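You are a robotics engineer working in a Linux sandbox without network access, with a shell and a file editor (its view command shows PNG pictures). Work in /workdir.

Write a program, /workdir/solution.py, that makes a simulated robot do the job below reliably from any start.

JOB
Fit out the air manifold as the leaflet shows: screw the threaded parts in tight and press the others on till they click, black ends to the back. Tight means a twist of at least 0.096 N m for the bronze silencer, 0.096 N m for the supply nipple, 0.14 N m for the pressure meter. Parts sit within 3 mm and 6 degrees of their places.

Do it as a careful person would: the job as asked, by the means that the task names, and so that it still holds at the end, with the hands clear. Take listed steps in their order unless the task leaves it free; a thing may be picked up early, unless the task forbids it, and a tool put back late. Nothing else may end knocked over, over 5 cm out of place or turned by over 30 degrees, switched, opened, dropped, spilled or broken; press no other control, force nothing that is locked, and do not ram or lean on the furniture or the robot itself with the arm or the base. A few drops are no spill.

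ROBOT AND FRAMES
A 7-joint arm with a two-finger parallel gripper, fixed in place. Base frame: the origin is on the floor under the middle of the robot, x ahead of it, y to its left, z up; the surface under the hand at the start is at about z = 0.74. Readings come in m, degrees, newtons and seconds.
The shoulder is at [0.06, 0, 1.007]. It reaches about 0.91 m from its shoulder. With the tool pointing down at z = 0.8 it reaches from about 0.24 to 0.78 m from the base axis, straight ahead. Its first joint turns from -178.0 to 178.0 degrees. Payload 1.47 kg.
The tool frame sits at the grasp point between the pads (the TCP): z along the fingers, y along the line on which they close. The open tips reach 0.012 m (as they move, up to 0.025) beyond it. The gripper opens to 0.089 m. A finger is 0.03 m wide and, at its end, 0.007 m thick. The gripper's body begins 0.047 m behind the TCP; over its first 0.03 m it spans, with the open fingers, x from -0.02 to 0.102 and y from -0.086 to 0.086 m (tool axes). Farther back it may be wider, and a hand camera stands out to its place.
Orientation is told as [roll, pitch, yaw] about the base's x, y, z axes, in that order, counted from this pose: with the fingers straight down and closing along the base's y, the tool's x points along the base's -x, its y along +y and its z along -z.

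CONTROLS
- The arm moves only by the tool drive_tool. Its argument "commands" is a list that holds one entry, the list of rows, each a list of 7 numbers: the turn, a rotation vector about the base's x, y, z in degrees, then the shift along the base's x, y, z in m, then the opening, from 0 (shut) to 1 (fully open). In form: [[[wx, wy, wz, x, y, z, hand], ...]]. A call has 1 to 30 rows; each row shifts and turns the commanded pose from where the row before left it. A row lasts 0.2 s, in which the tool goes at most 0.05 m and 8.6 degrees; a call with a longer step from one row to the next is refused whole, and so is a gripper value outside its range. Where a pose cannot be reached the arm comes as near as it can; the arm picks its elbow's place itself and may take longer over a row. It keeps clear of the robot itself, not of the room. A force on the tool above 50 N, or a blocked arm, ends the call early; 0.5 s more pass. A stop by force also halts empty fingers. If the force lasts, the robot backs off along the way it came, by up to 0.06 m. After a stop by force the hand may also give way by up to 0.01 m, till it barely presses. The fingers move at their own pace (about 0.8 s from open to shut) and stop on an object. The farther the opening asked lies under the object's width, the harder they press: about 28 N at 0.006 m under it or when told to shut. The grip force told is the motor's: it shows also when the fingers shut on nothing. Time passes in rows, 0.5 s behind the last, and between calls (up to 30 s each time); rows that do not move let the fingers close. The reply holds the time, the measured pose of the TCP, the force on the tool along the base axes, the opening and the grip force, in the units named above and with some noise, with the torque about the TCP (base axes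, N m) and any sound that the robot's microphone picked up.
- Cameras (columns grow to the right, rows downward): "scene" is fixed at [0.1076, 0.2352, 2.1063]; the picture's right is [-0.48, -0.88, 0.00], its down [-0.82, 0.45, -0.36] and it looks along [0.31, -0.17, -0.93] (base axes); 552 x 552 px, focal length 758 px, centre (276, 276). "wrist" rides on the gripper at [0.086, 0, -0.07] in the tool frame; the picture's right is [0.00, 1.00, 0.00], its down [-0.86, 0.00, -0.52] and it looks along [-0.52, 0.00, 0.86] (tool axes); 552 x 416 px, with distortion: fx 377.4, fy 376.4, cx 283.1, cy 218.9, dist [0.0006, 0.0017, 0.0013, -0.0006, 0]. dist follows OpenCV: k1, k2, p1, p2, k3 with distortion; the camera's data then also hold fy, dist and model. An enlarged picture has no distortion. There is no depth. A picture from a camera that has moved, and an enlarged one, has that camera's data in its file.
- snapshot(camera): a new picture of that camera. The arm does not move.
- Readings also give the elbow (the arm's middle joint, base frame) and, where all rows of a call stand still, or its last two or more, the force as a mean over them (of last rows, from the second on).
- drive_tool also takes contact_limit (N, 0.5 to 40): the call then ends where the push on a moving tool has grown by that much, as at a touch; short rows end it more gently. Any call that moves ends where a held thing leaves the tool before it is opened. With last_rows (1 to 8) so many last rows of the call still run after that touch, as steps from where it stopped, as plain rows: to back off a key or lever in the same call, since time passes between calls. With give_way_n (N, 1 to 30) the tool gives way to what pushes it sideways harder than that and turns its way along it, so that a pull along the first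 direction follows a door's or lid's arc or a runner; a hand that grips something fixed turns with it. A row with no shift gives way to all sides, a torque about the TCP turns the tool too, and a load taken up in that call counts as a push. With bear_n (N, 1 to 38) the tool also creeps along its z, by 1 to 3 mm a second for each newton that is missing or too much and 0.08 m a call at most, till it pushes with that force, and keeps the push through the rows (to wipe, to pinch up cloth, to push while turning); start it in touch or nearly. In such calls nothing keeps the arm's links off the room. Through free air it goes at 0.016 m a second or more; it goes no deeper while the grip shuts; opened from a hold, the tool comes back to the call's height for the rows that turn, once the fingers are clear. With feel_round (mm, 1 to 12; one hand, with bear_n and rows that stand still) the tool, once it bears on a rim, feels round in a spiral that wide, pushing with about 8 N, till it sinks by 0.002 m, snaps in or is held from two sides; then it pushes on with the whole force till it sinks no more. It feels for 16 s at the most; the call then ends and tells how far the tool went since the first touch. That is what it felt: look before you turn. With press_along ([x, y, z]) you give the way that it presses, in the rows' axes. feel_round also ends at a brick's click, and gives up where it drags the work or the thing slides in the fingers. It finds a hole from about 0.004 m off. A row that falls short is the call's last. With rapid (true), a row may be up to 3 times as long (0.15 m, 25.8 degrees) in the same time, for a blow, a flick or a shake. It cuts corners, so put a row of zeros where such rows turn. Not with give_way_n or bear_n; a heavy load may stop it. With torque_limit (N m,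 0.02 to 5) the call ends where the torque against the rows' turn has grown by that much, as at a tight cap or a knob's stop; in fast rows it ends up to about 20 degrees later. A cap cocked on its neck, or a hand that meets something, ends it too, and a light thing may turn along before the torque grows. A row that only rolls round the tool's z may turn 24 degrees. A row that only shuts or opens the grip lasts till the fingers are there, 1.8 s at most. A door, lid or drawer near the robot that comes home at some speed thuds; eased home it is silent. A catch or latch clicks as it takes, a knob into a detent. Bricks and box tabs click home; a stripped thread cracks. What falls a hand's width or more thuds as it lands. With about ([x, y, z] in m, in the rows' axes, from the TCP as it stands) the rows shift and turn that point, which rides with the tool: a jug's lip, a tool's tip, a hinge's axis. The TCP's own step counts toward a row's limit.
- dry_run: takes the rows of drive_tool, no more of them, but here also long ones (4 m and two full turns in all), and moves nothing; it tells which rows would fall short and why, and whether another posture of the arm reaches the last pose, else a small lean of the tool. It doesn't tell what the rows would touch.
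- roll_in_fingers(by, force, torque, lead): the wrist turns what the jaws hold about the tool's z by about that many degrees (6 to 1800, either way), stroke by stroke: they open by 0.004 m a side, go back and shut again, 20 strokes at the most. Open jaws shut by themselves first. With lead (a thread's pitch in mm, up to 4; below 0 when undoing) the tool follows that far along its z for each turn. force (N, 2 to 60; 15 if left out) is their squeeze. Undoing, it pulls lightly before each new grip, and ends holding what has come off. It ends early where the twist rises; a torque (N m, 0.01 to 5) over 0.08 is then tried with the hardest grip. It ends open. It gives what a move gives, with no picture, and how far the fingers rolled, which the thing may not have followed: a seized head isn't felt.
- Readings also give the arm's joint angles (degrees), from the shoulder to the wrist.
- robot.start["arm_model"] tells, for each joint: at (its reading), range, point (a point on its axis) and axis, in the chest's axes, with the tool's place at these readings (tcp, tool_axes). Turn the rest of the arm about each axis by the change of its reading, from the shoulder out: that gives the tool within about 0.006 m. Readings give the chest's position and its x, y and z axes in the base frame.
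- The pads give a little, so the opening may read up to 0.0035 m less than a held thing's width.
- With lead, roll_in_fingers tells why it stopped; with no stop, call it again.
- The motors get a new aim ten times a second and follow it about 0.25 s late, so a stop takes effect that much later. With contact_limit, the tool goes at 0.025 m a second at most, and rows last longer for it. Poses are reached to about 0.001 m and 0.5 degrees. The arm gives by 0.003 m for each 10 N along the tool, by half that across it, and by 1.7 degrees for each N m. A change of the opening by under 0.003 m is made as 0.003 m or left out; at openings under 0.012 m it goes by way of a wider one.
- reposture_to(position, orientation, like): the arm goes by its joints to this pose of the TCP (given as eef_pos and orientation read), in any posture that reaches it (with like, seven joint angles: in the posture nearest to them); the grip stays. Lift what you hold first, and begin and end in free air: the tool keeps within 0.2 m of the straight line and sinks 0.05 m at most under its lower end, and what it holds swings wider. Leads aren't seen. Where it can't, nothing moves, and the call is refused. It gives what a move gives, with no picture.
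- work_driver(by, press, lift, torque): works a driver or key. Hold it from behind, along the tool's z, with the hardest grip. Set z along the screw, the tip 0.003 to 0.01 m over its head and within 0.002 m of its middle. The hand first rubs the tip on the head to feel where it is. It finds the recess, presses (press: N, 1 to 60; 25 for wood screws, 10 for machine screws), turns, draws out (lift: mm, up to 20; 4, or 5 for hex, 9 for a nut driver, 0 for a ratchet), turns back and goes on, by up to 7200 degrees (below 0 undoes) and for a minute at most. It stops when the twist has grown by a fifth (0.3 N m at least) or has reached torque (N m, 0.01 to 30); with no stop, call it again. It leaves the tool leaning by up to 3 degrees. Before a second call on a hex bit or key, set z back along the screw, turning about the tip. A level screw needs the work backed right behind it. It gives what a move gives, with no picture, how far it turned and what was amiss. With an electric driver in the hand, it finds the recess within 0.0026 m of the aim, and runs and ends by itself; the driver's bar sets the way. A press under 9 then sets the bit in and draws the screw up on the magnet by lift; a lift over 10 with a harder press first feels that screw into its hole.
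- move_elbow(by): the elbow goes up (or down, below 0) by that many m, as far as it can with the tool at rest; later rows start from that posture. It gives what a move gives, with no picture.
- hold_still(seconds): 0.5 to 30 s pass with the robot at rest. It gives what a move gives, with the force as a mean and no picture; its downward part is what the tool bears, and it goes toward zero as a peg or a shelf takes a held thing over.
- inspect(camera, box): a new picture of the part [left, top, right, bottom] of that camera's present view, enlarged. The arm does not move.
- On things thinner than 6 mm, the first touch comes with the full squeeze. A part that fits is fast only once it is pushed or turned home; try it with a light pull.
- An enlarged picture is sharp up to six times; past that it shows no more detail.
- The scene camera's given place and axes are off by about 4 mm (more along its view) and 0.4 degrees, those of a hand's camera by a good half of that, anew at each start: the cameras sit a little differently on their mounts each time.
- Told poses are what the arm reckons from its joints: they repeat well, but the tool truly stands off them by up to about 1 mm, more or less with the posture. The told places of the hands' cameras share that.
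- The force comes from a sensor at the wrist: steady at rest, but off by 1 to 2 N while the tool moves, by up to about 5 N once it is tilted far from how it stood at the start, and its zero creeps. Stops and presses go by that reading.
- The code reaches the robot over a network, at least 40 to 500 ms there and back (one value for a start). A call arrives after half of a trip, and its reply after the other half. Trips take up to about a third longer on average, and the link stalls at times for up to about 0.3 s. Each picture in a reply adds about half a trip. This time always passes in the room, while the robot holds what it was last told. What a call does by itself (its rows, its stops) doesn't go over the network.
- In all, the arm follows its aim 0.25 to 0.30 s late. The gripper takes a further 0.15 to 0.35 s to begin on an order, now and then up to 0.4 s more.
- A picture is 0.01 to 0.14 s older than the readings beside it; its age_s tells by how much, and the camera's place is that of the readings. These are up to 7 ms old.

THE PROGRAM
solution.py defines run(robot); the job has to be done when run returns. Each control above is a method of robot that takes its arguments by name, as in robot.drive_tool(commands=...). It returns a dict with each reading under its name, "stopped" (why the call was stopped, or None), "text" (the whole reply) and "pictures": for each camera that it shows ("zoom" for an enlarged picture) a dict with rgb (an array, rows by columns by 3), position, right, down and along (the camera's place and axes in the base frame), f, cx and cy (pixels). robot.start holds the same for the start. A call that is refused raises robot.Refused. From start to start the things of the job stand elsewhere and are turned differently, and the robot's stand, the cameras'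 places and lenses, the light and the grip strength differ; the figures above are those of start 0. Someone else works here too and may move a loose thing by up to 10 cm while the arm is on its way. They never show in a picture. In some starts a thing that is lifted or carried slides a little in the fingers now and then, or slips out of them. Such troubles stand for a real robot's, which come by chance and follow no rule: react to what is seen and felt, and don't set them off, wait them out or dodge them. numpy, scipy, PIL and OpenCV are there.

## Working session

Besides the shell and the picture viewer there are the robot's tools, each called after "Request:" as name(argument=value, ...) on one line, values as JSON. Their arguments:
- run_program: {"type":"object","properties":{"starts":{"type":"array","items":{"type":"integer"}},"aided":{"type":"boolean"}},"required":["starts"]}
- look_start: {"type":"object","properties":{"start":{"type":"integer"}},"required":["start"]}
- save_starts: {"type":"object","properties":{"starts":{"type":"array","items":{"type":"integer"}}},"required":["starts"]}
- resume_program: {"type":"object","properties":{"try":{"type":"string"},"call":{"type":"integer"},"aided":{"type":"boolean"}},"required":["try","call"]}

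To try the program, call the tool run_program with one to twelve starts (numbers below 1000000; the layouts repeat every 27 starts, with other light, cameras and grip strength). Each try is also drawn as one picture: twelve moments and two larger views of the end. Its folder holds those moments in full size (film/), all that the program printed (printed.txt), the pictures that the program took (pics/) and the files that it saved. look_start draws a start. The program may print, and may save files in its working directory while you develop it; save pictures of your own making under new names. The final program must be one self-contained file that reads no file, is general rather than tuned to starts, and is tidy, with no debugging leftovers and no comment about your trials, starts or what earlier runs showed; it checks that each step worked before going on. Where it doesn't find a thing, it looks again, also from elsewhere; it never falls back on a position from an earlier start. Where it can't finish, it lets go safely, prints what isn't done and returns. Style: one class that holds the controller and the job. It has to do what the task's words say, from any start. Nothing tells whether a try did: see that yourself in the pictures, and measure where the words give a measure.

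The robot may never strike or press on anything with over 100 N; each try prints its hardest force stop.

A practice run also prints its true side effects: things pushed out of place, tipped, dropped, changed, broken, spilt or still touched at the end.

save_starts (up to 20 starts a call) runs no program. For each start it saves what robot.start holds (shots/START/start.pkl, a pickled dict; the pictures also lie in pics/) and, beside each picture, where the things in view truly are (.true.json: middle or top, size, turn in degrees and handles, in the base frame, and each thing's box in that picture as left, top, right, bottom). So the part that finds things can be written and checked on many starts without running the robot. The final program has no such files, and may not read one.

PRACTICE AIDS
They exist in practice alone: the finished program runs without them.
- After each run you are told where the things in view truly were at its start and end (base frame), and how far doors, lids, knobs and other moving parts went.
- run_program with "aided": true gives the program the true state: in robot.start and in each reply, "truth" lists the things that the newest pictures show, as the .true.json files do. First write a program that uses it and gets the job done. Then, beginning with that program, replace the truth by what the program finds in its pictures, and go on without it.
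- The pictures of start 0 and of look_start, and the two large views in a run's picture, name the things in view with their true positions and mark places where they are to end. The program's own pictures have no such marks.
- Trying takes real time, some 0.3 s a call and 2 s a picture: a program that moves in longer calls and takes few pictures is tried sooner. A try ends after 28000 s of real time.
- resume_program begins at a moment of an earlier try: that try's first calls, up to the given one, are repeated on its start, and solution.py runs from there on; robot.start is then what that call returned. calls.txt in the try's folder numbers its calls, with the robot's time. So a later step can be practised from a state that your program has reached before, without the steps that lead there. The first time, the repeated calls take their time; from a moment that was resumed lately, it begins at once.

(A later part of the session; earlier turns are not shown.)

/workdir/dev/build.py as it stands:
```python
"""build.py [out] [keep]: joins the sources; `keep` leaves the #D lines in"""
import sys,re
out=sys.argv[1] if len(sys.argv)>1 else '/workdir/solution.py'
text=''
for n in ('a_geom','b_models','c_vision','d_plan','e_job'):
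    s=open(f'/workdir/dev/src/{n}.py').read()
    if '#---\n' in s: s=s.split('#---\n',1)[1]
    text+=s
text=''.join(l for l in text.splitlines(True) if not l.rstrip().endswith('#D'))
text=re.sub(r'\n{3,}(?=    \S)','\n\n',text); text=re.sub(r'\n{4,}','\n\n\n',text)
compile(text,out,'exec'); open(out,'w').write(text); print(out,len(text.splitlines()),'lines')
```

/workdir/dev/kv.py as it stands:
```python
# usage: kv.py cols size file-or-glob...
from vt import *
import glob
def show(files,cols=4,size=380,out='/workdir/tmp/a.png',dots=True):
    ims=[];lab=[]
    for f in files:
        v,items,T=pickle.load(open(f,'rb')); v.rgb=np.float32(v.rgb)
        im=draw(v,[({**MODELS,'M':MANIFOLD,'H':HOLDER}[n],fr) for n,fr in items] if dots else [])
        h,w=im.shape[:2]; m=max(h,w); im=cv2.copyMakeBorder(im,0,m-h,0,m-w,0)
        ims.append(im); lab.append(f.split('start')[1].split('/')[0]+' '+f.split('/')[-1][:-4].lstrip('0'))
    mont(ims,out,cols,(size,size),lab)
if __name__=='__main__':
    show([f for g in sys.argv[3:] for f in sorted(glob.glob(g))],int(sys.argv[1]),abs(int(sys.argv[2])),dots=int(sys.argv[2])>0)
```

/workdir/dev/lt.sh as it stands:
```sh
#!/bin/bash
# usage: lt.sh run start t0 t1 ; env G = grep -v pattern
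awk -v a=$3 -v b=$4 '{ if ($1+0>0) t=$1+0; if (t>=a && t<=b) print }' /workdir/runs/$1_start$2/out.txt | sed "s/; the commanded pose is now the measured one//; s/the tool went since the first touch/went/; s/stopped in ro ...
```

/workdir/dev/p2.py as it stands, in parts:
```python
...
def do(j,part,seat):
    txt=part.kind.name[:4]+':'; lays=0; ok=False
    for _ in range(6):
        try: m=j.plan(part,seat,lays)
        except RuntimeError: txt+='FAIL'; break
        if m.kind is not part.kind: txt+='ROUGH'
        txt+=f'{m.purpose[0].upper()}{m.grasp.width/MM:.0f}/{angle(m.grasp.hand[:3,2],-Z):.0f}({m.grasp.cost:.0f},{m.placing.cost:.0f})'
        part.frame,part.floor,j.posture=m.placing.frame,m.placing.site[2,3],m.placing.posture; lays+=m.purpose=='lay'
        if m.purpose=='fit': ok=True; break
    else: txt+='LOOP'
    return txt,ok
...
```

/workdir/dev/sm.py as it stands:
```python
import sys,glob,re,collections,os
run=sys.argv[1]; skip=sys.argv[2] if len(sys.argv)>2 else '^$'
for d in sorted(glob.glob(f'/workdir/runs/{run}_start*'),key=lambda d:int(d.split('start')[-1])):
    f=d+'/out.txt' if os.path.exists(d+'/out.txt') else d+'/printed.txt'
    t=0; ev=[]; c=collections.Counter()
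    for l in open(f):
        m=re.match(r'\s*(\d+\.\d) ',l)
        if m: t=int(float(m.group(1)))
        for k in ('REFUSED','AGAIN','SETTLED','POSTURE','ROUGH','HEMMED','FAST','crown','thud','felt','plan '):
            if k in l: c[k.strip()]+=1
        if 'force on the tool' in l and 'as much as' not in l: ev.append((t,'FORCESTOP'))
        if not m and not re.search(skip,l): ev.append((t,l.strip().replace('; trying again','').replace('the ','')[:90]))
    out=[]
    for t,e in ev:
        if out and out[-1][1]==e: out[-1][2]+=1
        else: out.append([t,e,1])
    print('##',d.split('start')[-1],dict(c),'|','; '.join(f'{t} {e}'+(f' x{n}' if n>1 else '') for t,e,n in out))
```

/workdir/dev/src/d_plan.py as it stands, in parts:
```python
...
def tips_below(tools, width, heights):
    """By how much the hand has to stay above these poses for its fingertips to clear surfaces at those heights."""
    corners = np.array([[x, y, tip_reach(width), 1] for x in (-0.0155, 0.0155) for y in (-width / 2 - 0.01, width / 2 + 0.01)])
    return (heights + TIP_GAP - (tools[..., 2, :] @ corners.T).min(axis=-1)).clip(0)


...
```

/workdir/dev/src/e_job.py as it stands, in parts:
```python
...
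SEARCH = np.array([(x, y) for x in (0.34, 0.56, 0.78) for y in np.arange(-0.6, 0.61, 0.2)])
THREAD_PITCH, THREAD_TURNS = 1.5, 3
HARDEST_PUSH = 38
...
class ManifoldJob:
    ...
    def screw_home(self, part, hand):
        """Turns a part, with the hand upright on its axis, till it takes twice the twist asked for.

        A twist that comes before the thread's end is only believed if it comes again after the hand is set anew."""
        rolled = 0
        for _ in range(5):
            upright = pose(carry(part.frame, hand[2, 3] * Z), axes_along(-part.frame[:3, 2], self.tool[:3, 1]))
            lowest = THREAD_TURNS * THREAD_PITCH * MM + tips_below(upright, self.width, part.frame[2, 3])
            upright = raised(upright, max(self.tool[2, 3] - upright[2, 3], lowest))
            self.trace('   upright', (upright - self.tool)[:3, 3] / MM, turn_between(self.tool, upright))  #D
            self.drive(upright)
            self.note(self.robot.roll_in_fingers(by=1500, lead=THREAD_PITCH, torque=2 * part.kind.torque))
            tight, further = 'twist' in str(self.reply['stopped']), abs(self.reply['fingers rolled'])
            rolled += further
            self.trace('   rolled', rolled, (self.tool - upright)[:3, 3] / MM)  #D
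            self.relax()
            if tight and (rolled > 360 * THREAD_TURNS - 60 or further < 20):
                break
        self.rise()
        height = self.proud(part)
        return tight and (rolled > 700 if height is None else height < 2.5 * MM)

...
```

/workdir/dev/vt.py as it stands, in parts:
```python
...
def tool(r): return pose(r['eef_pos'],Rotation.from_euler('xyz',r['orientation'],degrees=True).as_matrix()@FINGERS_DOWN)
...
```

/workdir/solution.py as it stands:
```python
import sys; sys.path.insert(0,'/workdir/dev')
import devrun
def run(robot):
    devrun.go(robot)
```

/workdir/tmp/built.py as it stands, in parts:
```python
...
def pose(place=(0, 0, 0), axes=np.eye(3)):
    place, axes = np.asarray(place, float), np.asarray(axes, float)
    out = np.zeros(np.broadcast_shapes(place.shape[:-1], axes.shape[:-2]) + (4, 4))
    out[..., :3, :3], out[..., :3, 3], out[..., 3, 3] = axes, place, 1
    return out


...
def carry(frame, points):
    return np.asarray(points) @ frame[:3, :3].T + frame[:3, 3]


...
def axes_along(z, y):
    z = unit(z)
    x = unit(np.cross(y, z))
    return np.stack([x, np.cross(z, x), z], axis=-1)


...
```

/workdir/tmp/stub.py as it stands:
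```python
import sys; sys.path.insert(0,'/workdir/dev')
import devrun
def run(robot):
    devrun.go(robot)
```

```bash
cd /workdir; python3 - <<'E'
p='dev/src/e_job.py'
s=open(p).read()
old='''        for _ in range(5):
            upright = pose(carry(part.frame, hand[2, 3] * Z), axes_along(-part.frame[:3, 2], self.tool[:3, 1]))
            lowest = THREAD_TURNS * THREAD_PITCH * MM + tips_below(upright, self.width, part.frame[2, 3])
'''
new='''        for _ in range(6):
            left = max(THREAD_DEGREES - rolled, 0)
            upright = pose(carry(part.frame, hand[2, 3] * Z), axes_along(-part.frame[:3, 2], self.tool[:3, 1]))
            lowest = left / 360 * THREAD_PITCH * MM + tips_below(upright, self.width, part.frame[2, 3])
'''
assert old in s
s=s.replace(old,new)
s=s.replace("roll_in_fingers(by=1500, lead","roll_in_fingers(by=left + 420, lead")
s=s.replace("rolled > 360 * THREAD_TURNS - 60","rolled > THREAD_DEGREES - 60")
s=s.replace("THREAD_PITCH, THREAD_TURNS = 1.5, 3","THREAD_PITCH, THREAD_DEGREES = 1.5, 1080")
assert 'THREAD_TURNS' not in s
open(p,'w').write(s)
E
grep -n "THREAD_" dev/src/e_job.py; cp tmp/stub.py solution.py; python3 dev/build.py tmp/check.py
```

```text
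10:THREAD_PITCH, THREAD_DEGREES = 1.5, 1080
652:            left = max(THREAD_DEGREES - rolled, 0)
654:            lowest = left / 360 * THREAD_PITCH * MM + tips_below(upright, self.width, part.frame[2, 3])
658:            self.note(self.robot.roll_in_fingers(by=left + 420, lead=THREAD_PITCH, torque=2 * part.kind.torque))
663:            if tight and (rolled > THREAD_DEGREES - 60 or further < 20):
tmp/check.py 1684 lines
```

Request:
run_program(starts=[77,81,82,86,87,88,89,90,91,92,93,94], aided=true)

```text
start 77: the program ran to its end; ended at 2417 s after 1429 calls; force stops 0; side effects: none; picture: runs/032_start77/film.png
truly, at the start (base frame, m): red solenoid valve middle [0.599, 0.363, 0.752], turned -106.0 degrees; green solenoid valve middle [0.591, 0.572, 0.752], turned -73.0 degrees; blue solenoid valve middle [0.438, 0.335, 0.752], turned 115.0 degrees; blanking plate middle [0.665, -0.039, 0.749], turned -68.0 degrees; hose fitting middle [0.642, 0.191, 0.749], turned 65.0 degrees; hose fitting middle [0.71, -0.119, 0.748], turned -70.0 degrees; hose fitting middle [0.673, -0.206, 0.748], turned 116.0 degrees; port stopper middle [0.496, -0.202, 0.748], turned 151.0 degrees; bronze silencer middle [0.467, 0.115, 0.749], turned 32.0 degrees; bronze silencer middle [0.438, 0.021, 0.749], turned 17.0 degrees; supply nipple middle [0.448, -0.085, 0.75], turned 64.0 degrees; pressure meter middle [0.801, -0.237, 0.759], turned -131.0 degrees; regulator cap middle [0.428, 0.241, 0.752], turned 176.0 degrees; valve block leaflet middle [0.849, 0.143, 0.873], turned -89.0 degrees
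truly, at the end (base frame, m): red solenoid valve middle [0.585, 0.163, 0.801], turned -90.0 degrees; green solenoid valve middle [0.585, 0.121, 0.801], turned -90.0 degrees; blue solenoid valve middle [0.585, 0.079, 0.801], turned -90.0 degrees; blanking plate middle [0.585, 0.037, 0.785], turned -90.0 degrees; hose fitting middle [0.527, 0.079, 0.782], turned 83.0 degrees; hose fitting middle [0.527, 0.121, 0.782], turned 28.0 degrees; hose fitting middle [0.527, 0.163, 0.782], turned -92.0 degrees; port stopper middle [0.527, 0.037, 0.78], turned -11.0 degrees; bronze silencer middle [0.602, -0.01, 0.79], turned -90.0 degrees; bronze silencer middle [0.528, -0.01, 0.79], turned -139.0 degrees; supply nipple middle [0.565, -0.041, 0.789], turned -104.0 degrees; pressure meter middle [0.535, 0.222, 0.786], turned 8.0 degrees; regulator cap middle [0.598, 0.22, 0.788], turned 155.0 degrees; valve block leaflet middle [0.849, 0.143, 0.873], turned -89.0 degrees

start 81: the program ran to its end; ended at 2067 s after 1073 calls; force stops 0; side effects: none; picture: runs/032_start81/film.png
truly, at the start (base frame, m): red solenoid valve middle [0.488, 0.298, 0.752], turned 135.0 degrees; green solenoid valve middle [0.403, 0.034, 0.752], turned 38.0 degrees; blue solenoid valve middle [0.701, 0.326, 0.752], turned 114.0 degrees; blanking plate middle [0.592, 0.314, 0.749], turned 25.0 degrees; hose fitting middle [0.525, -0.446, 0.748], turned 179.0 degrees; hose fitting middle [0.428, -0.192, 0.748], turned -56.0 degrees; hose fitting middle [0.709, -0.283, 0.748], turned -35.0 degrees; port stopper middle [0.678, -0.151, 0.748], turned 169.0 degrees; bronze silencer middle [0.415, -0.097, 0.749], turned 128.0 degrees; bronze silencer middle [0.469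, -0.352, 0.749], turned 26.0 degrees; supply nipple middle [0.659, -0.22, 0.75], turned 157.0 degrees; pressure meter middle [0.637, -0.294, 0.759], turned 175.0 degrees; regulator cap middle [0.686, -0.042, 0.752], turned 72.0 degrees
truly, at the end (base frame, m): red solenoid valve middle [0.585, 0.063, 0.801], turned -90.0 degrees; green solenoid valve middle [0.585, 0.021, 0.801], turned -90.0 degrees; blue solenoid valve middle [0.585, -0.021, 0.801], turned -90.0 degrees; blanking plate middle [0.585, -0.063, 0.785], turned -90.0 degrees; hose fitting middle [0.527, 0.063, 0.782], turned -130.0 degrees; hose fitting middle [0.527, 0.021, 0.782], turned -24.0 degrees; hose fitting middle [0.527, -0.021, 0.782], turned 47.0 degrees; port stopper middle [0.527, -0.063, 0.78], turned 94.0 degrees; bronze silencer middle [0.602, -0.11, 0.79], turned -119.0 degrees; bronze silencer middle [0.528, -0.11, 0.79], turned -106.0 degrees; supply nipple middle [0.565, -0.141, 0.789], turned 32.0 degrees; pressure meter middle [0.535, 0.122, 0.786], turned 169.0 degrees; regulator cap middle [0.598, 0.12, 0.788], turned 88.0 degrees; valve block leaflet middle [0.855, 0.005, 0.873], turned -81.0 degrees

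start 82: the program ran to its end; ended at 2686 s after 1423 calls; force stops 0; side effects: none; picture: runs/032_start82/film.png
truly, at the start (base frame, m): red solenoid valve middle [0.64, 0.372, 0.752], turned 102.0 degrees; green solenoid valve middle [0.491, 0.026, 0.752], turned -95.0 degrees; blue solenoid valve middle [0.707, 0.101, 0.752], turned -12.0 degrees; blanking plate middle [0.482, 0.139, 0.749], turned -145.0 degrees; hose fitting middle [0.584, -0.45, 0.748], turned -15.0 degrees; hose fitting middle [0.414, 0.008, 0.748], turned 35.0 degrees; hose fitting middle [0.85, -0.251, 0.748], turned 142.0 degrees; port stopper middle [0.488, -0.151, 0.748], turned -33.0 degrees; bronze silencer middle [0.714, -0.066, 0.749], turned -102.0 degrees; bronze silencer middle [0.708, -0.121, 0.749], turned -21.0 degrees; supply nipple middle [0.75, -0.193, 0.75], turned -178.0 degrees; pressure meter middle [0.577, -0.148, 0.759], turned -25.0 degrees; regulator cap middle [0.705, 0.275, 0.752], turned -125.0 degrees
truly, at the end (base frame, m): red solenoid valve middle [0.635, 0.113, 0.801], turned -90.0 degrees; green solenoid valve middle [0.635, 0.071, 0.801], turned -90.0 degrees; blue solenoid valve middle [0.635, 0.029, 0.801], turned -90.0 degrees; blanking plate middle [0.635, -0.013, 0.785], turned -90.0 degrees; hose fitting middle [0.577, 0.113, 0.782], turned -74.0 degrees; hose fitting middle [0.577, 0.029, 0.782], turned -132.0 degrees; hose fitting middle [0.577, 0.071, 0.782], turned 69.0 degrees; port stopper middle [0.577, -0.013, 0.78], turned -122.0 degrees; bronze silencer middle [0.652, -0.06, 0.79], turned -118.0 degrees; bronze silencer middle [0.578, -0.06, 0.79], turned -150.0 degrees; supply nipple middle [0.615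, -0.091, 0.789], turned -105.0 degrees; pressure meter middle [0.585, 0.172, 0.786], turned -8.0 degrees; regulator cap middle [0.648, 0.17, 0.788], turned -134.0 degrees; valve block leaflet middle [0.889, 0.099, 0.873], turned -81.0 degrees

start 86: the program ran to its end; ended at 1946 s after 1121 calls; force stops 0; side effects: none; picture: runs/032_start86/film.png
truly, at the start (base frame, m): red solenoid valve middle [0.565, 0.311, 0.752], turned -178.0 degrees; green solenoid valve middle [0.804, 0.398, 0.752], turned 130.0 degrees; blue solenoid valve middle [0.337, 0.382, 0.752], turned -135.0 degrees; blanking plate middle [0.648, 0.346, 0.749], turned -179.0 degrees; hose fitting middle [0.489, 0.088, 0.748], turned 124.0 degrees; hose fitting middle [0.672, -0.095, 0.748], turned 149.0 degrees; hose fitting middle [0.658, -0.227, 0.748], turned -156.0 degrees; port stopper middle [0.647, -0.304, 0.748], turned 54.0 degrees; bronze silencer middle [0.748, -0.376, 0.749], turned 119.0 degrees; bronze silencer middle [0.568, -0.396, 0.749], turned -121.0 degrees; supply nipple middle [0.772, -0.256, 0.75], turned -97.0 degrees; pressure meter middle [0.452, -0.3, 0.759], turned -59.0 degrees; regulator cap middle [0.605, 0.446, 0.752], turned -64.0 degrees
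truly, at the end (base frame, m): red solenoid valve middle [0.585, 0.113, 0.801], turned -90.0 degrees; green solenoid valve middle [0.585, 0.071, 0.801], turned -90.0 degrees; blue solenoid valve middle [0.585, 0.029, 0.801], turned -91.0 degrees; blanking plate middle [0.585, -0.013, 0.785], turned -90.0 degrees; hose fitting middle [0.527, 0.029, 0.782], turned -47.0 degrees; hose fitting middle [0.527, 0.071, 0.782], turned -54.0 degrees; hose fitting middle [0.527, 0.113, 0.782], turned -58.0 degrees; port stopper middle [0.527, -0.013, 0.78], turned -165.0 degrees; bronze silencer middle [0.528, -0.06, 0.79], turned -76.0 degrees; bronze silencer middle [0.602, -0.06, 0.79], turned -91.0 degrees; supply nipple middle [0.565, -0.091, 0.789], turned -60.0 degrees; pressure meter middle [0.535, 0.172, 0.786], turned -3.0 degrees; regulator cap middle [0.598, 0.17, 0.788], turned -81.0 degrees; valve block leaflet middle [0.821, 0.012, 0.873], turned -91.0 degrees

start 87: the program ran to its end; ended at 2208 s after 1088 calls; force stops 0; side effects: none; picture: runs/032_start87/film.png
truly, at the start (base frame, m): red solenoid valve middle [0.42, 0.413, 0.752], turned -101.0 degrees; green solenoid valve middle [0.496, 0.184, 0.752], turned -16.0 degrees; blue solenoid valve middle [0.381, 0.22, 0.752], turned 5.0 degrees; blanking plate middle [0.727, 0.076, 0.749], turned -153.0 degrees; hose fitting middle [0.724, 0.006, 0.748], turned -137.0 degrees; hose fitting middle [0.546, -0.432, 0.748], turned -158.0 degrees; hose fitting middle [0.718, -0.047, 0.748], turned 139.0 degrees; port stopper middle [0.52, -0.352, 0.748], turned 116.0 degrees; bronze silencer middle [0.536, 0.054, 0.749], turned -56.0 degrees; bronze silencer middle [0.714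, -0.125, 0.749], turned 99.0 degrees; supply nipple middle [0.475, -0.217, 0.75], turned 109.0 degrees; pressure meter middle [0.756, -0.388, 0.759], turned -149.0 degrees; regulator cap middle [0.684, 0.41, 0.752], turned -168.0 degrees
truly, at the end (base frame, m): red solenoid valve middle [0.635, 0.113, 0.801], turned -90.0 degrees; green solenoid valve middle [0.635, 0.071, 0.801], turned -90.0 degrees; blue solenoid valve middle [0.635, 0.029, 0.801], turned -90.0 degrees; blanking plate middle [0.635, -0.013, 0.785], turned -91.0 degrees; hose fitting middle [0.577, 0.113, 0.782], turned -85.0 degrees; hose fitting middle [0.577, 0.071, 0.782], turned -56.0 degrees; hose fitting middle [0.577, 0.029, 0.782], turned -51.0 degrees; port stopper middle [0.577, -0.013, 0.78], turned -46.0 degrees; bronze silencer middle [0.652, -0.06, 0.79], turned 75.0 degrees; bronze silencer middle [0.578, -0.06, 0.79], turned 75.0 degrees; supply nipple middle [0.615, -0.091, 0.789], turned -95.0 degrees; pressure meter middle [0.585, 0.172, 0.786], turned 32.0 degrees; regulator cap middle [0.648, 0.17, 0.788], turned 146.0 degrees; valve block leaflet middle [0.884, 0.037, 0.873], turned -93.0 degrees

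start 88: the program ran to its end; ended at 1926 s after 1124 calls; force stops 0; side effects: none; picture: runs/032_start88/film.png
truly, at the start (base frame, m): red solenoid valve middle [0.504, 0.353, 0.752], turned -164.0 degrees; green solenoid valve middle [0.46, 0.2, 0.752], turned -125.0 degrees; blue solenoid valve middle [0.614, 0.42, 0.752], turned -32.0 degrees; blanking plate middle [0.513, 0.453, 0.749], turned 112.0 degrees; hose fitting middle [0.729, -0.1, 0.748], turned -78.0 degrees; hose fitting middle [0.477, -0.142, 0.748], turned 65.0 degrees; hose fitting middle [0.818, -0.227, 0.748], turned 107.0 degrees; port stopper middle [0.405, -0.258, 0.748], turned -155.0 degrees; bronze silencer middle [0.709, -0.174, 0.749], turned -169.0 degrees; bronze silencer middle [0.481, -0.05, 0.749], turned 104.0 degrees; supply nipple middle [0.592, -0.393, 0.75], turned -35.0 degrees; pressure meter middle [0.696, -0.343, 0.759], turned 116.0 degrees; regulator cap middle [0.727, 0.168, 0.752], turned -139.0 degrees
truly, at the end (base frame, m): red solenoid valve middle [0.635, 0.113, 0.801], turned -90.0 degrees; green solenoid valve middle [0.635, 0.071, 0.801], turned -90.0 degrees; blue solenoid valve middle [0.635, 0.029, 0.801], turned -90.0 degrees; blanking plate middle [0.635, -0.013, 0.785], turned -90.0 degrees; hose fitting middle [0.577, 0.113, 0.782], turned -49.0 degrees; hose fitting middle [0.577, 0.071, 0.782], turned -43.0 degrees; hose fitting middle [0.577, 0.029, 0.782], turned -93.0 degrees; port stopper middle [0.577, -0.013, 0.78], turned -37.0 degrees; bronze silencer middle [0.652, -0.06, 0.79], turned -135.0 degrees; bronze silencer middle [0.578, -0.06, 0.79], turned -77.0 degrees; supply nipple middle [0.615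, -0.091, 0.789], turned -60.0 degrees; pressure meter middle [0.585, 0.172, 0.786], turned 153.0 degrees; regulator cap middle [0.648, 0.17, 0.788], turned -131.0 degrees; valve block leaflet middle [0.908, 0.036, 0.873], turned -95.0 degrees

start 89: the program ran to its end; ended at 1901 s after 1103 calls; force stops 0; side effects: none; picture: runs/032_start89/film.png
truly, at the start (base frame, m): red solenoid valve middle [0.718, 0.219, 0.752], turned -35.0 degrees; green solenoid valve middle [0.798, 0.359, 0.752], turned 172.0 degrees; blue solenoid valve middle [0.726, 0.446, 0.752], turned -170.0 degrees; blanking plate middle [0.492, 0.147, 0.749], turned 9.0 degrees; hose fitting middle [0.699, -0.183, 0.748], turned -53.0 degrees; hose fitting middle [0.571, -0.386, 0.748], turned -74.0 degrees; hose fitting middle [0.642, -0.245, 0.763], turned 112.0 degrees; port stopper middle [0.702, -0.377, 0.748], turned 164.0 degrees; bronze silencer middle [0.816, -0.255, 0.749], turned -147.0 degrees; bronze silencer middle [0.731, 0.069, 0.749], turned 77.0 degrees; supply nipple middle [0.372, -0.075, 0.75], turned -167.0 degrees; pressure meter middle [0.464, -0.281, 0.759], turned 131.0 degrees; regulator cap middle [0.634, 0.365, 0.752], turned 40.0 degrees
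truly, at the end (base frame, m): red solenoid valve middle [0.635, 0.113, 0.801], turned -90.0 degrees; green solenoid valve middle [0.635, 0.071, 0.801], turned -90.0 degrees; blue solenoid valve middle [0.635, 0.029, 0.801], turned -90.0 degrees; blanking plate middle [0.635, -0.013, 0.785], turned -90.0 degrees; hose fitting middle [0.577, 0.071, 0.782], turned -49.0 degrees; hose fitting middle [0.577, 0.029, 0.782], turned -47.0 degrees; hose fitting middle [0.577, 0.113, 0.782], turned 158.0 degrees; port stopper middle [0.577, -0.013, 0.78], turned -87.0 degrees; bronze silencer middle [0.652, -0.06, 0.79], turned -77.0 degrees; bronze silencer middle [0.578, -0.06, 0.79], turned -136.0 degrees; supply nipple middle [0.615, -0.091, 0.789], turned -133.0 degrees; pressure meter middle [0.585, 0.172, 0.786], turned -168.0 degrees; regulator cap middle [0.648, 0.17, 0.788], turned 48.0 degrees; valve block leaflet middle [0.871, 0.064, 0.873], turned -89.0 degrees

start 90: the program ran to its end; ended at 1967 s after 1111 calls; force stops 0; side effects: none; picture: runs/032_start90/film.png
truly, at the start (base frame, m): red solenoid valve middle [0.629, 0.305, 0.752], turned -112.0 degrees; green solenoid valve middle [0.72, -0.039, 0.752], turned 109.0 degrees; blue solenoid valve middle [0.759, 0.354, 0.752], turned 107.0 degrees; blanking plate middle [0.663, 0.196, 0.749], turned 27.0 degrees; hose fitting middle [0.442, -0.049, 0.748], turned 158.0 degrees; hose fitting middle [0.464, -0.397, 0.748], turned 171.0 degrees; hose fitting middle [0.553, -0.363, 0.748], turned 66.0 degrees; port stopper middle [0.503, -0.142, 0.748], turned 144.0 degrees; bronze silencer middle [0.592, -0.235, 0.752], turned -84.0 degrees; bronze silencer middle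 [0.789, -0.377, 0.749], turned -23.0 degrees; supply nipple middle [0.723, -0.279, 0.75], turned 91.0 degrees; pressure meter middle [0.812, -0.287, 0.759], turned 137.0 degrees; regulator cap middle [0.522, 0.223, 0.752], turned -20.0 degrees
truly, at the end (base frame, m): red solenoid valve middle [0.635, 0.013, 0.801], turned -90.0 degrees; green solenoid valve middle [0.635, -0.029, 0.801], turned -90.0 degrees; blue solenoid valve middle [0.635, -0.071, 0.801], turned -90.0 degrees; blanking plate middle [0.635, -0.113, 0.785], turned -90.0 degrees; hose fitting middle [0.577, -0.071, 0.782], turned -124.0 degrees; hose fitting middle [0.577, 0.013, 0.782], turned -26.0 degrees; hose fitting middle [0.577, -0.029, 0.782], turned -12.0 degrees; port stopper middle [0.577, -0.113, 0.78], turned -140.0 degrees; bronze silencer middle [0.652, -0.16, 0.79], turned -150.0 degrees; bronze silencer middle [0.578, -0.16, 0.79], turned -118.0 degrees; supply nipple middle [0.615, -0.191, 0.789], turned -132.0 degrees; pressure meter middle [0.585, 0.072, 0.786], turned 71.0 degrees; regulator cap middle [0.648, 0.07, 0.788], turned -28.0 degrees; valve block leaflet middle [0.881, 0.007, 0.873], turned -93.0 degrees

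start 91: the program ran to its end; ended at 2328 s after 1162 calls; force stops 0; side effects: none; picture: runs/032_start91/film.png
truly, at the start (base frame, m): red solenoid valve middle [0.671, 0.382, 0.752], turned -52.0 degrees; green solenoid valve middle [0.795, 0.343, 0.752], turned 176.0 degrees; blue solenoid valve middle [0.46, 0.124, 0.752], turned -99.0 degrees; blanking plate middle [0.507, 0.472, 0.749], turned -116.0 degrees; hose fitting middle [0.709, -0.147, 0.748], turned -172.0 degrees; hose fitting middle [0.705, -0.068, 0.748], turned -57.0 degrees; hose fitting middle [0.532, -0.367, 0.748], turned 146.0 degrees; port stopper middle [0.751, -0.332, 0.748], turned -26.0 degrees; bronze silencer middle [0.418, 0.039, 0.749], turned -62.0 degrees; bronze silencer middle [0.835, -0.295, 0.749], turned -126.0 degrees; supply nipple middle [0.494, -0.024, 0.75], turned 90.0 degrees; pressure meter middle [0.642, -0.156, 0.755], turned -170.0 degrees; regulator cap middle [0.513, 0.26, 0.752], turned 53.0 degrees
truly, at the end (base frame, m): red solenoid valve middle [0.635, 0.113, 0.801], turned -90.0 degrees; green solenoid valve middle [0.635, 0.071, 0.801], turned -90.0 degrees; blue solenoid valve middle [0.635, 0.029, 0.801], turned -90.0 degrees; blanking plate middle [0.635, -0.013, 0.785], turned -90.0 degrees; hose fitting middle [0.577, 0.029, 0.782], turned -117.0 degrees; hose fitting middle [0.577, 0.071, 0.782], turned -100.0 degrees; hose fitting middle [0.577, 0.113, 0.782], turned -38.0 degrees; port stopper middle [0.577, -0.013, 0.78], turned 41.0 degrees; bronze silencer middle [0.578, -0.06, 0.79], turned 135.0 degrees; bronze silencer middle [0.652, -0.06, 0.79], turned 75.0 degrees; supply nipple middle [0.615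, -0.091, 0.789], turned -48.0 degrees; pressure meter middle [0.585, 0.172, 0.786], turned -145.0 degrees; regulator cap middle [0.648, 0.17, 0.788], turned 29.0 degrees; valve block leaflet middle [0.86, -0.009, 0.873], turned -94.0 degrees

start 92: the program ran to its end; ended at 1848 s after 1071 calls; force stops 0; side effects: none; picture: runs/032_start92/film.png
truly, at the start (base frame, m): red solenoid valve middle [0.602, 0.286, 0.752], turned 176.0 degrees; green solenoid valve middle [0.369, 0.284, 0.752], turned -172.0 degrees; blue solenoid valve middle [0.535, 0.508, 0.752], turned -78.0 degrees; blanking plate middle [0.836, 0.285, 0.749], turned -110.0 degrees; hose fitting middle [0.468, -0.09, 0.748], turned 54.0 degrees; hose fitting middle [0.453, -0.241, 0.748], turned 151.0 degrees; hose fitting middle [0.735, -0.196, 0.748], turned -70.0 degrees; port stopper middle [0.546, -0.136, 0.748], turned 127.0 degrees; bronze silencer middle [0.55, -0.362, 0.749], turned -54.0 degrees; bronze silencer middle [0.742, -0.124, 0.749], turned 20.0 degrees; supply nipple middle [0.604, -0.143, 0.75], turned -74.0 degrees; pressure meter middle [0.455, -0.179, 0.759], turned -30.0 degrees; regulator cap middle [0.714, 0.168, 0.752], turned -115.0 degrees
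truly, at the end (base frame, m): red solenoid valve middle [0.635, 0.113, 0.801], turned -90.0 degrees; green solenoid valve middle [0.635, 0.071, 0.801], turned -90.0 degrees; blue solenoid valve middle [0.635, 0.029, 0.801], turned -90.0 degrees; blanking plate middle [0.635, -0.013, 0.785], turned -90.0 degrees; hose fitting middle [0.577, 0.113, 0.782], turned 71.0 degrees; hose fitting middle [0.577, 0.029, 0.782], turned -49.0 degrees; hose fitting middle [0.577, 0.071, 0.782], turned -47.0 degrees; port stopper middle [0.577, -0.013, 0.78], turned -59.0 degrees; bronze silencer middle [0.652, -0.06, 0.79], turned -165.0 degrees; bronze silencer middle [0.578, -0.06, 0.79], turned -90.0 degrees; supply nipple middle [0.615, -0.091, 0.789], turned -104.0 degrees; pressure meter middle [0.585, 0.172, 0.786], turned 9.0 degrees; regulator cap middle [0.648, 0.17, 0.788], turned 179.0 degrees; valve block leaflet middle [0.9, 0.025, 0.873], turned -86.0 degrees

start 93: the program ran to its end; ended at 2099 s after 1157 calls; force stops 0; side effects: none; picture: runs/032_start93/film.png
truly, at the start (base frame, m): red solenoid valve middle [0.4, -0.012, 0.752], turned 73.0 degrees; green solenoid valve middle [0.437, 0.125, 0.752], turned -97.0 degrees; blue solenoid valve middle [0.407, 0.219, 0.752], turned -94.0 degrees; blanking plate middle [0.566, 0.282, 0.749], turned 65.0 degrees; hose fitting middle [0.742, -0.186, 0.748], turned 178.0 degrees; hose fitting middle [0.675, -0.157, 0.748], turned -141.0 degrees; hose fitting middle [0.482, 0.014, 0.748], turned 24.0 degrees; port stopper middle [0.49, -0.373, 0.748], turned -161.0 degrees; bronze silencer middle [0.669, 0.011, 0.749], turned 153.0 degrees; bronze silencer middle [0.421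, -0.13, 0.749], turned 148.0 degrees; supply nipple middle [0.685, -0.346, 0.75], turned -95.0 degrees; pressure meter middle [0.487, -0.256, 0.759], turned -162.0 degrees; regulator cap middle [0.53, 0.394, 0.752], turned -115.0 degrees
truly, at the end (base frame, m): red solenoid valve middle [0.585, 0.113, 0.801], turned -90.0 degrees; green solenoid valve middle [0.585, 0.071, 0.801], turned -90.0 degrees; blue solenoid valve middle [0.585, 0.029, 0.801], turned -90.0 degrees; blanking plate middle [0.585, -0.013, 0.785], turned -90.0 degrees; hose fitting middle [0.527, 0.071, 0.782], turned -59.0 degrees; hose fitting middle [0.527, 0.113, 0.782], turned -6.0 degrees; hose fitting middle [0.527, 0.029, 0.782], turned -57.0 degrees; port stopper middle [0.527, -0.013, 0.78], turned 63.0 degrees; bronze silencer middle [0.528, -0.06, 0.79], turned 71.0 degrees; bronze silencer middle [0.602, -0.06, 0.79], turned 92.0 degrees; supply nipple middle [0.565, -0.091, 0.789], turned -46.0 degrees; pressure meter middle [0.535, 0.172, 0.786], turned -107.0 degrees; regulator cap middle [0.598, 0.17, 0.788], turned -135.0 degrees; valve block leaflet middle [0.84, 0.108, 0.873], turned -91.0 degrees

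start 94: the program ran to its end; ended at 1775 s after 981 calls; force stops 0; side effects: none; picture: runs/032_start94/film.png
truly, at the start (base frame, m): red solenoid valve middle [0.404, 0.338, 0.752], turned -134.0 degrees; green solenoid valve middle [0.611, 0.505, 0.752], turned 162.0 degrees; blue solenoid valve middle [0.515, 0.301, 0.752], turned 154.0 degrees; blanking plate middle [0.706, 0.186, 0.749], turned 156.0 degrees; hose fitting middle [0.633, -0.155, 0.748], turned -61.0 degrees; hose fitting middle [0.546, -0.216, 0.748], turned 12.0 degrees; hose fitting middle [0.391, -0.252, 0.748], turned -116.0 degrees; port stopper middle [0.625, -0.45, 0.748], turned -135.0 degrees; bronze silencer middle [0.708, 0.077, 0.749], turned -54.0 degrees; bronze silencer middle [0.477, -0.347, 0.749], turned 48.0 degrees; supply nipple middle [0.692, -0.325, 0.75], turned 164.0 degrees; pressure meter middle [0.772, -0.132, 0.759], turned 158.0 degrees; regulator cap middle [0.658, 0.306, 0.752], turned -175.0 degrees
truly, at the end (base frame, m): red solenoid valve middle [0.635, 0.113, 0.801], turned -90.0 degrees; green solenoid valve middle [0.635, 0.071, 0.801], turned -90.0 degrees; blue solenoid valve middle [0.635, 0.029, 0.801], turned -90.0 degrees; blanking plate middle [0.635, -0.013, 0.785], turned -90.0 degrees; hose fitting middle [0.577, 0.113, 0.782], turned 88.0 degrees; hose fitting middle [0.577, 0.071, 0.782], turned -46.0 degrees; hose fitting middle [0.577, 0.029, 0.782], turned -44.0 degrees; port stopper middle [0.577, -0.013, 0.78], turned -26.0 degrees; bronze silencer middle [0.652, -0.06, 0.79], turned -117.0 degrees; bronze silencer middle [0.578, -0.06, 0.79], turned 75.0 degrees; supply nipple middle [0.615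, -0.091, 0.789], turned -91.0 degrees; pressure meter middle [0.585, 0.172, 0.786], turned -176.0 degrees; regulator cap middle [0.648, 0.17, 0.788], turned 169.0 degrees; valve block leaflet middle [0.873, 0.144, 0.873], turned -83.0 degrees
```

```bash
cd /workdir; python3 dev/sm.py 032; grep -c "carry" runs/032_start*/out.txt | tr '\n' ' '; echo; grep -h "carry HIGH" runs/032_start*/out.txt | wc -l; grep -H "leaflet" runs/032_start*/out.txt | cut -c1-120; grep -h "END cpu" runs/032_start*/out.txt | tr '\n' ' '; grep -h "rolled [0-9]" runs/032_start*/out.txt | awk '{print $3}' | sort -n | tr '\n' ' '
```

```text
## 77 {'plan': 41, 'felt': 5, 'crown': 1, 'SETTLED': 2} | 179 meter: meter slipped out of fingers; 1117 cap: cap is not where it was; 1270 red: red slipped out of fingers; 1409 green: green slipped out of fingers; 1760 fitting: fitting slipped out of fingers x2; 2411 all parts are fitted
## 81 {'plan': 32, 'felt': 9, 'POSTURE': 1, 'SETTLED': 2, 'crown': 1} | 464 silencer: silencer slipped out of fingers x2; 1087 green: green slipped out of fingers; 1931 stopper: stopper slipped out of fingers; 2060 all parts are fitted
## 82 {'POSTURE': 1, 'plan': 37, 'felt': 6, 'SETTLED': 1} | 1392 blue: blue slipped out of fingers; 1756 no blue was found; 1766 blank: blank is not where it was; 1860 blank: blank slipped out of fingers; 2679 all parts are fitted
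## 86 {'plan': 33, 'SETTLED': 2, 'felt': 4} | 943 green: green slipped out of fingers; 1794 stopper: stopper slipped out of fingers; 1940 all parts are fitted
## 87 {'plan': 33, 'felt': 7} | 2200 all parts are fitted
## 88 {'plan': 35, 'SETTLED': 4, 'felt': 2, 'crown': 2} | 587 nipple: nipple is not where it was; 616 nipple: nipple slipped out of fingers x2; 1339 blank: blank slipped out of fingers; 1473 fitting: fitting slipped out of fingers; 1920 all parts are fitted
## 89 {'plan': 33, 'SETTLED': 1, 'felt': 9} | 413 silencer: silencer is not where it was; 938 red: red slipped out of fingers; 1141 green: green slipped out of fingers; 1301 blue: blue slipped out of fingers; 1895 all parts are fitted
## 90 {'plan': 33, 'felt': 7, 'ROUGH': 1, 'SETTLED': 1} | 1960 all parts are fitted
## 91 {'plan': 36, 'ROUGH': 1, 'SETTLED': 4, 'felt': 5, 'crown': 1} | 345 silencer: silencer slipped out of fingers x2; 923 nipple: nipple slipped out of fingers; 2318 all parts are fitted
## 92 {'plan': 32, 'SETTLED': 1, 'felt': 5} | 242 silencer: silencer slipped out of fingers; 855 cap: cap is not where it was; 1180 blue: something lies in way; 1185 blue: blue slipped out of fingers; 1842 all parts are fitted
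## 93 {'plan': 34, 'SETTLED': 2, 'felt': 4} | 268 silencer: silencer slipped out of fingers; 309 silencer: silencer does not touch down where it should; 967 red: red slipped out of fingers x2; 1408 blank: blank is not where it was; 2092 all parts are fitted
## 94 {'HEMMED': 2, 'plan': 30, 'SETTLED': 2, 'felt': 3} | 1173 blue: blue is not where it was; 1768 all parts are fitted
runs/032_start77/out.txt:39 runs/032_start81/out.txt:31 runs/032_start82/out.txt:36 runs/032_start86/out.txt:33 runs/032_start87/out.txt:33 runs/032_start88/out.txt:33 runs/032_start89/out.txt:32 runs/032_start90/out.txt:33 runs/032_start91/out.txt:35 runs/032_start92/out.txt:32 runs/032_start93/out.txt:34 runs/032_start94/out.txt:29 
0
runs/032_start77/out.txt:   39.9 leaflet [828.85, 144.66, 887.32] 91.63
runs/032_start81/out.txt:   42.8 leaflet [831.84, 0.64, 876.3] 99.06
runs/032_start82/out.txt:   42.4 leaflet [874.86, 91.3, 867.54] 99.35
runs/032_start86/out.txt:   35.5 leaflet [801.82, 12.29, 877.97] 88.67
runs/032_start87/out.txt:   44.6 leaflet [865.85, 35.84, 873.66] 87.39
runs/032_start88/out.txt:   38.1 leaflet [888.42, 38.23, 878.75] 84.69
runs/032_start89/out.txt:   38.5 leaflet [855.5, 59.88, 873.81] 92.27
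runs/032_start90/out.txt:   35.2 leaflet [860.42, 15.49, 875.79] 86.89
runs/032_start91/out.txt:   49.5 leaflet [838.52, -17.87, 880.15] 85.83
runs/032_start92/out.txt:   35.2 leaflet [878.31, 24.66, 877.37] 94.54
runs/032_start93/out.txt:   38.8 leaflet [817.86, 107.56, 878.89] 89.15
runs/032_start94/out.txt:   38.3 leaflet [851.76, 144.34, 882.27] 97.13
 2417.2 END cpu 124.63  2067.0 END cpu 80.73  2686.2 END cpu 214.24  1946.4 END cpu 72.84  2207.9 END cpu 74.49  1925.8 END cpu 68.97  1901.3 END cpu 86.6  1967.1 END cpu 85.11  2327.5 END cpu 71.79  1847.6 END cpu 73.43  2098.7 END cpu 73.28  1774.7 END cpu 65.7 930.0 960.0 960.0 1000.0 1000.0 1000.0 1010.0 1010.0 1010.0 1010.0 1020.0 1020.0 1020.0 1020.0 1020.0 1030.0 1030.0 1030.0 1030.0 1030.0 1030.0 1030.0 1030.0 1030.0 1040.0 1040.0 1040.0 1040.0 1050.0 1050.0 1050.0 1057.0 1057.0 1060.0 1060.0 1060.0 1060.0 1061.0 1061.0 1061.0 1063.0 1063.0 1063.0 1064.0 1064.0 1067.0 1069.0 1069.0 1070.0 1070.0 1070.0 1070.0 1070.0 1070.0 1071.0 1071.0 1071.0 1071.0 1071.0 1071.0 1073.0 1073.0 1077.0 1080.0 1080.0 1080.0 1081.0 1082.0 1084.0 1087.0 1089.0 1092.0 1092.0 1093.0 1093.0 1095.0 1099.0 1101.0 1105.0 1109.0 1117.0 1130.0 1131.0 
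```

```bash
cd /workdir; dev/lt.sh 032 82 1365 1470 | cut -c1-200; echo ....; grep -n "blue" runs/032_start82/out.txt | awk '$2>1470' | cut -c1-200 | grep -v "missing" | head -40
```

```text
 1371.7 study blue shares 0.82 0.74 tilt 0.29 at [481.42,319.39,766.4] low 0.6
 1371.7 plan blue fit w 62.0 theta 0.02 lean 0.28 costs 0.12 0.36 early 0.0
 1377.6 hover share 0.91 shift [0.37,0.1,-0.47] [0.23,0.25,0.06]
 1381.6 down [-0.51,-0.29,-0.44] False [0.1,-0.5,-0.5]
 1383.2 grip 62.1 [0.2,-0.4,-0.1]
 1386.3 carry 11 0.89
 1392.3 >> ['stopped: the held thing left the tool'] F [0.2,-0.3,-0.2] w 0.05 z 0.85
blue: the blue slipped out of the fingers
 1398.8 gone blank 0.29 -14.67
 1398.8 new blank [473.42,138.18,740.66] 3.29
 1406.5 study blank shares 0.57 0.4 tilt 179.62 at [473.06,138.6,749.3] low -0.56
 1406.5 missing ['blue']
 1415.3 missing ['blue']
 1420.7 missing ['blue']
 1426.2 missing ['blue']
 1433.6 missing ['blue']
 1438.0 missing ['blue']
 1445.2 missing ['blue']
 1449.4 missing ['blue']
 1457.2 missing ['blue']
 1461.1 missing ['blue']
 1464.5 missing ['blue']
 1469.4 missing ['blue']
....
218:blue: the blue slipped out of the fingers; trying again
285:no blue was found
435: 2529.3 ===== blue 20 -21 cpu 207.43
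436: 2532.5    new blue [499.14, 142.02, 752.56] 8.03
437: 2540.3 study blue shares 0.94 0.86 tilt 89.89 at [503.74, 117.25, 751.9] low -0.93
439: 2540.3 plan blue lay  w 62.0 theta 89.89 lean 0.19 costs 0.79 3.32 early 0.0
445: 2579.9 study blue shares 0.71 0.63 tilt 90.03 at [482.02, 319.63, 752.32] low -0.58
446: 2579.9 plan blue stand  w 62.0 theta 65.03 lean 25.0 costs 2.56 1.4 early 0.02
452: 2629.4 study blue shares 0.8 0.73 tilt 0.36 at [481.85, 319.27, 766.31] low 0.47
453: 2629.4 plan blue fit  w 62.0 theta 0.06 lean 0.36 costs 0.13 0.5 early 0.0
```

```bash
cd /workdir; dev/lt.sh 032 92 1155 1215 | cut -c1-200; echo ....; dev/lt.sh 032 93 255 345 | cut -c1-200; grep -h POSTURE runs/032_start8[12]/out.txt
```

```text
 1162.5 hover share 0.93 shift [1.19,2.14,-0.01] [-0.15,-0.03,0.29]
 1165.9 down [0.2,-0.02,-0.51] False [0.6,-0.6,2.0]
 1167.3 grip 62.0 [0.8,-0.6,2.1]
 1170.3 carry 7 0.84
 1180.4 bench True [0.29,0.12,16.39] [0.0,0.2,0.6]
blue: something lies in the way
 1182.2 aside stand [0.48,0.44,0.74]
 1182.2 carry 4 0.83
 1185.6 >> ['stopped: the held thing left the tool'] F [-0.6,-0.1,0.7] w 0.05 z 0.79
blue: the blue slipped out of the fingers
 1193.1 new blue [498.39,428.7,739.82] 9.28
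 1199.6 study blue shares 0.89 0.81 tilt 0.46 at [498.44,428.99,765.38] low 0.54
 1199.6 missing []
 1199.6 plan blue fit w 62.0 theta 0.27 lean 0.37 costs 0.09 0.33 early 0.0
 1204.6 hover share 0.92 shift [-0.92,0.17,-0.34] [0.17,0.09,0.0]
 1208.0 down [0.1,0.33,-0.25] False [0.4,-0.4,1.6]
 1209.6 grip 62.0 [0.4,-0.5,1.7]
 1212.6 carry 13 0.88
....
 266.2 held shares [0.67,0.68,0.23] shift [-1.07,-0.74,-0.69] turn [0.57,-0.72,-0.32]
 266.2 site share 0.47 [1.1,0.15,0.35]
 268.0 >> ['stopped in row 2: the held thing left the tool'] F [-0.1,0.1,0.9] w 0.0 z 0.82
silencer: the silencer slipped out of the fingers
 274.9 new silencer [596.83,-208.9,768.04] 2.59
 282.3 study silencer shares 0.87 0.78 tilt 0.94 at [597.67,-207.92,781.77] low -0.06
 282.3 missing []
 282.3 plan silencer fit w 22.0 theta 0.58 lean 0.75 costs 1.54 0.21 early 0.0
 289.1 hover share 1.0 shift [0.09,0.46,-0.18] [-0.19,-0.44,-1.17]
 292.9 down [-0.23,0.04,-0.41] False [0.3,-0.6,0.2]
 294.5 grip 19.1 [0.3,-0.6,0.3]
 297.6 carry 6 0.85
 306.1 held shares [0.25,0.84,0.98] shift [4.59,-0.8,6.75] turn [-1.27,-9.46,-0.49]
 306.1 site share 1.0 [-0.29,0.68,-0.75]
 309.6 beside True 9.5
silencer: the silencer does not touch down where it should
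 312.3 aside stand [0.59,-0.24,0.76]
 312.3 carry 7 0.86
 321.5 held shares [0.78,0.78,0.69] shift [0.08,0.31,0.03] turn [-0.54,0.42,-0.08]
 321.5 site share 1.0 [0.13,-0.17,-0.1]
 325.4 beside True 9.48
 328.3 aside stand [0.4,-0.28,0.75]
 328.3 carry 6 0.86
 338.3 bench True [-0.07,-0.56,8.94] [-0.1,-0.2,0.7]
 344.8 missing []
  495.9    POSTURE OFF [-46.6, 26.94, 1.03, 105.0, -1.12, 48.5, 59.37] [1.8, -2.24, 1.17, 2.9, -0.68, -0.7, 27.93]
    2.3    POSTURE OFF [-0.38, 1.85, -6.97, 95.43, 3.29, 86.25, -142.49] [20.18, 0.25, -20.93, 0.07, 0.81, 0.15, -0.91]
```

```bash
cd /workdir/dev; ls ../runs/032_start82/k | awk -F_ '$1>1390 && $1<1430 || $1>1750 && $1<1800' | tr '\n' ' '; python3 kv.py 3 520 '../runs/032_start82/k/01398*' '../runs/032_start82/k/01406*' '../runs/032_start82/k/0176*'; cd ..; dev/lt.sh 032 82 1750 1800 | cut -c1-200
```

```text
01398.8_069_scan.pkl 01406.5_070_study.pkl 01406.5_071_study.pkl 01415.3_072_scan.pkl 01420.7_073_scan.pkl 01426.2_074_scan.pkl 01751.0_128_scan.pkl 01756.2_129_scan.pkl 01766.3_130_hover.pkl 01771.2_131_scan.pkl 01780.2_132_study.pkl 01780.2_133_study.pkl 01791.8_134_hover.pkl  1751.0 missing ['blue']
 1756.2 missing ['blue']
no blue was found
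 1756.2 ===== blank 20 -63 cpu 185.23
 1756.2 plan blank fit w 62.0 theta 0.01 lean 0.34 costs 0.73 0.27 early 0.0
 1766.3 hover share 0.47 shift [0.44,-0.41,-0.09] [0.01,0.04,0.3]
blank: the blank is not where it was
 1771.2 missing []
 1780.2 study blank shares 0.56 0.48 tilt 179.55 at [473.2,138.2,749.21] low -0.68
 1780.2 plan blank lay w 62.0 theta 155.17 lean 25.0 costs 5.52 6.39 early 0.0
 1791.8 hover share 0.75 shift [-1.07,0.41,-0.56] [-0.12,-0.09,-0.17]
 1795.8 down [0.12,0.1,-0.36] False [0.9,-0.4,0.3]
 1797.2 grip 62.4 [1.0,-0.4,1.1]
```

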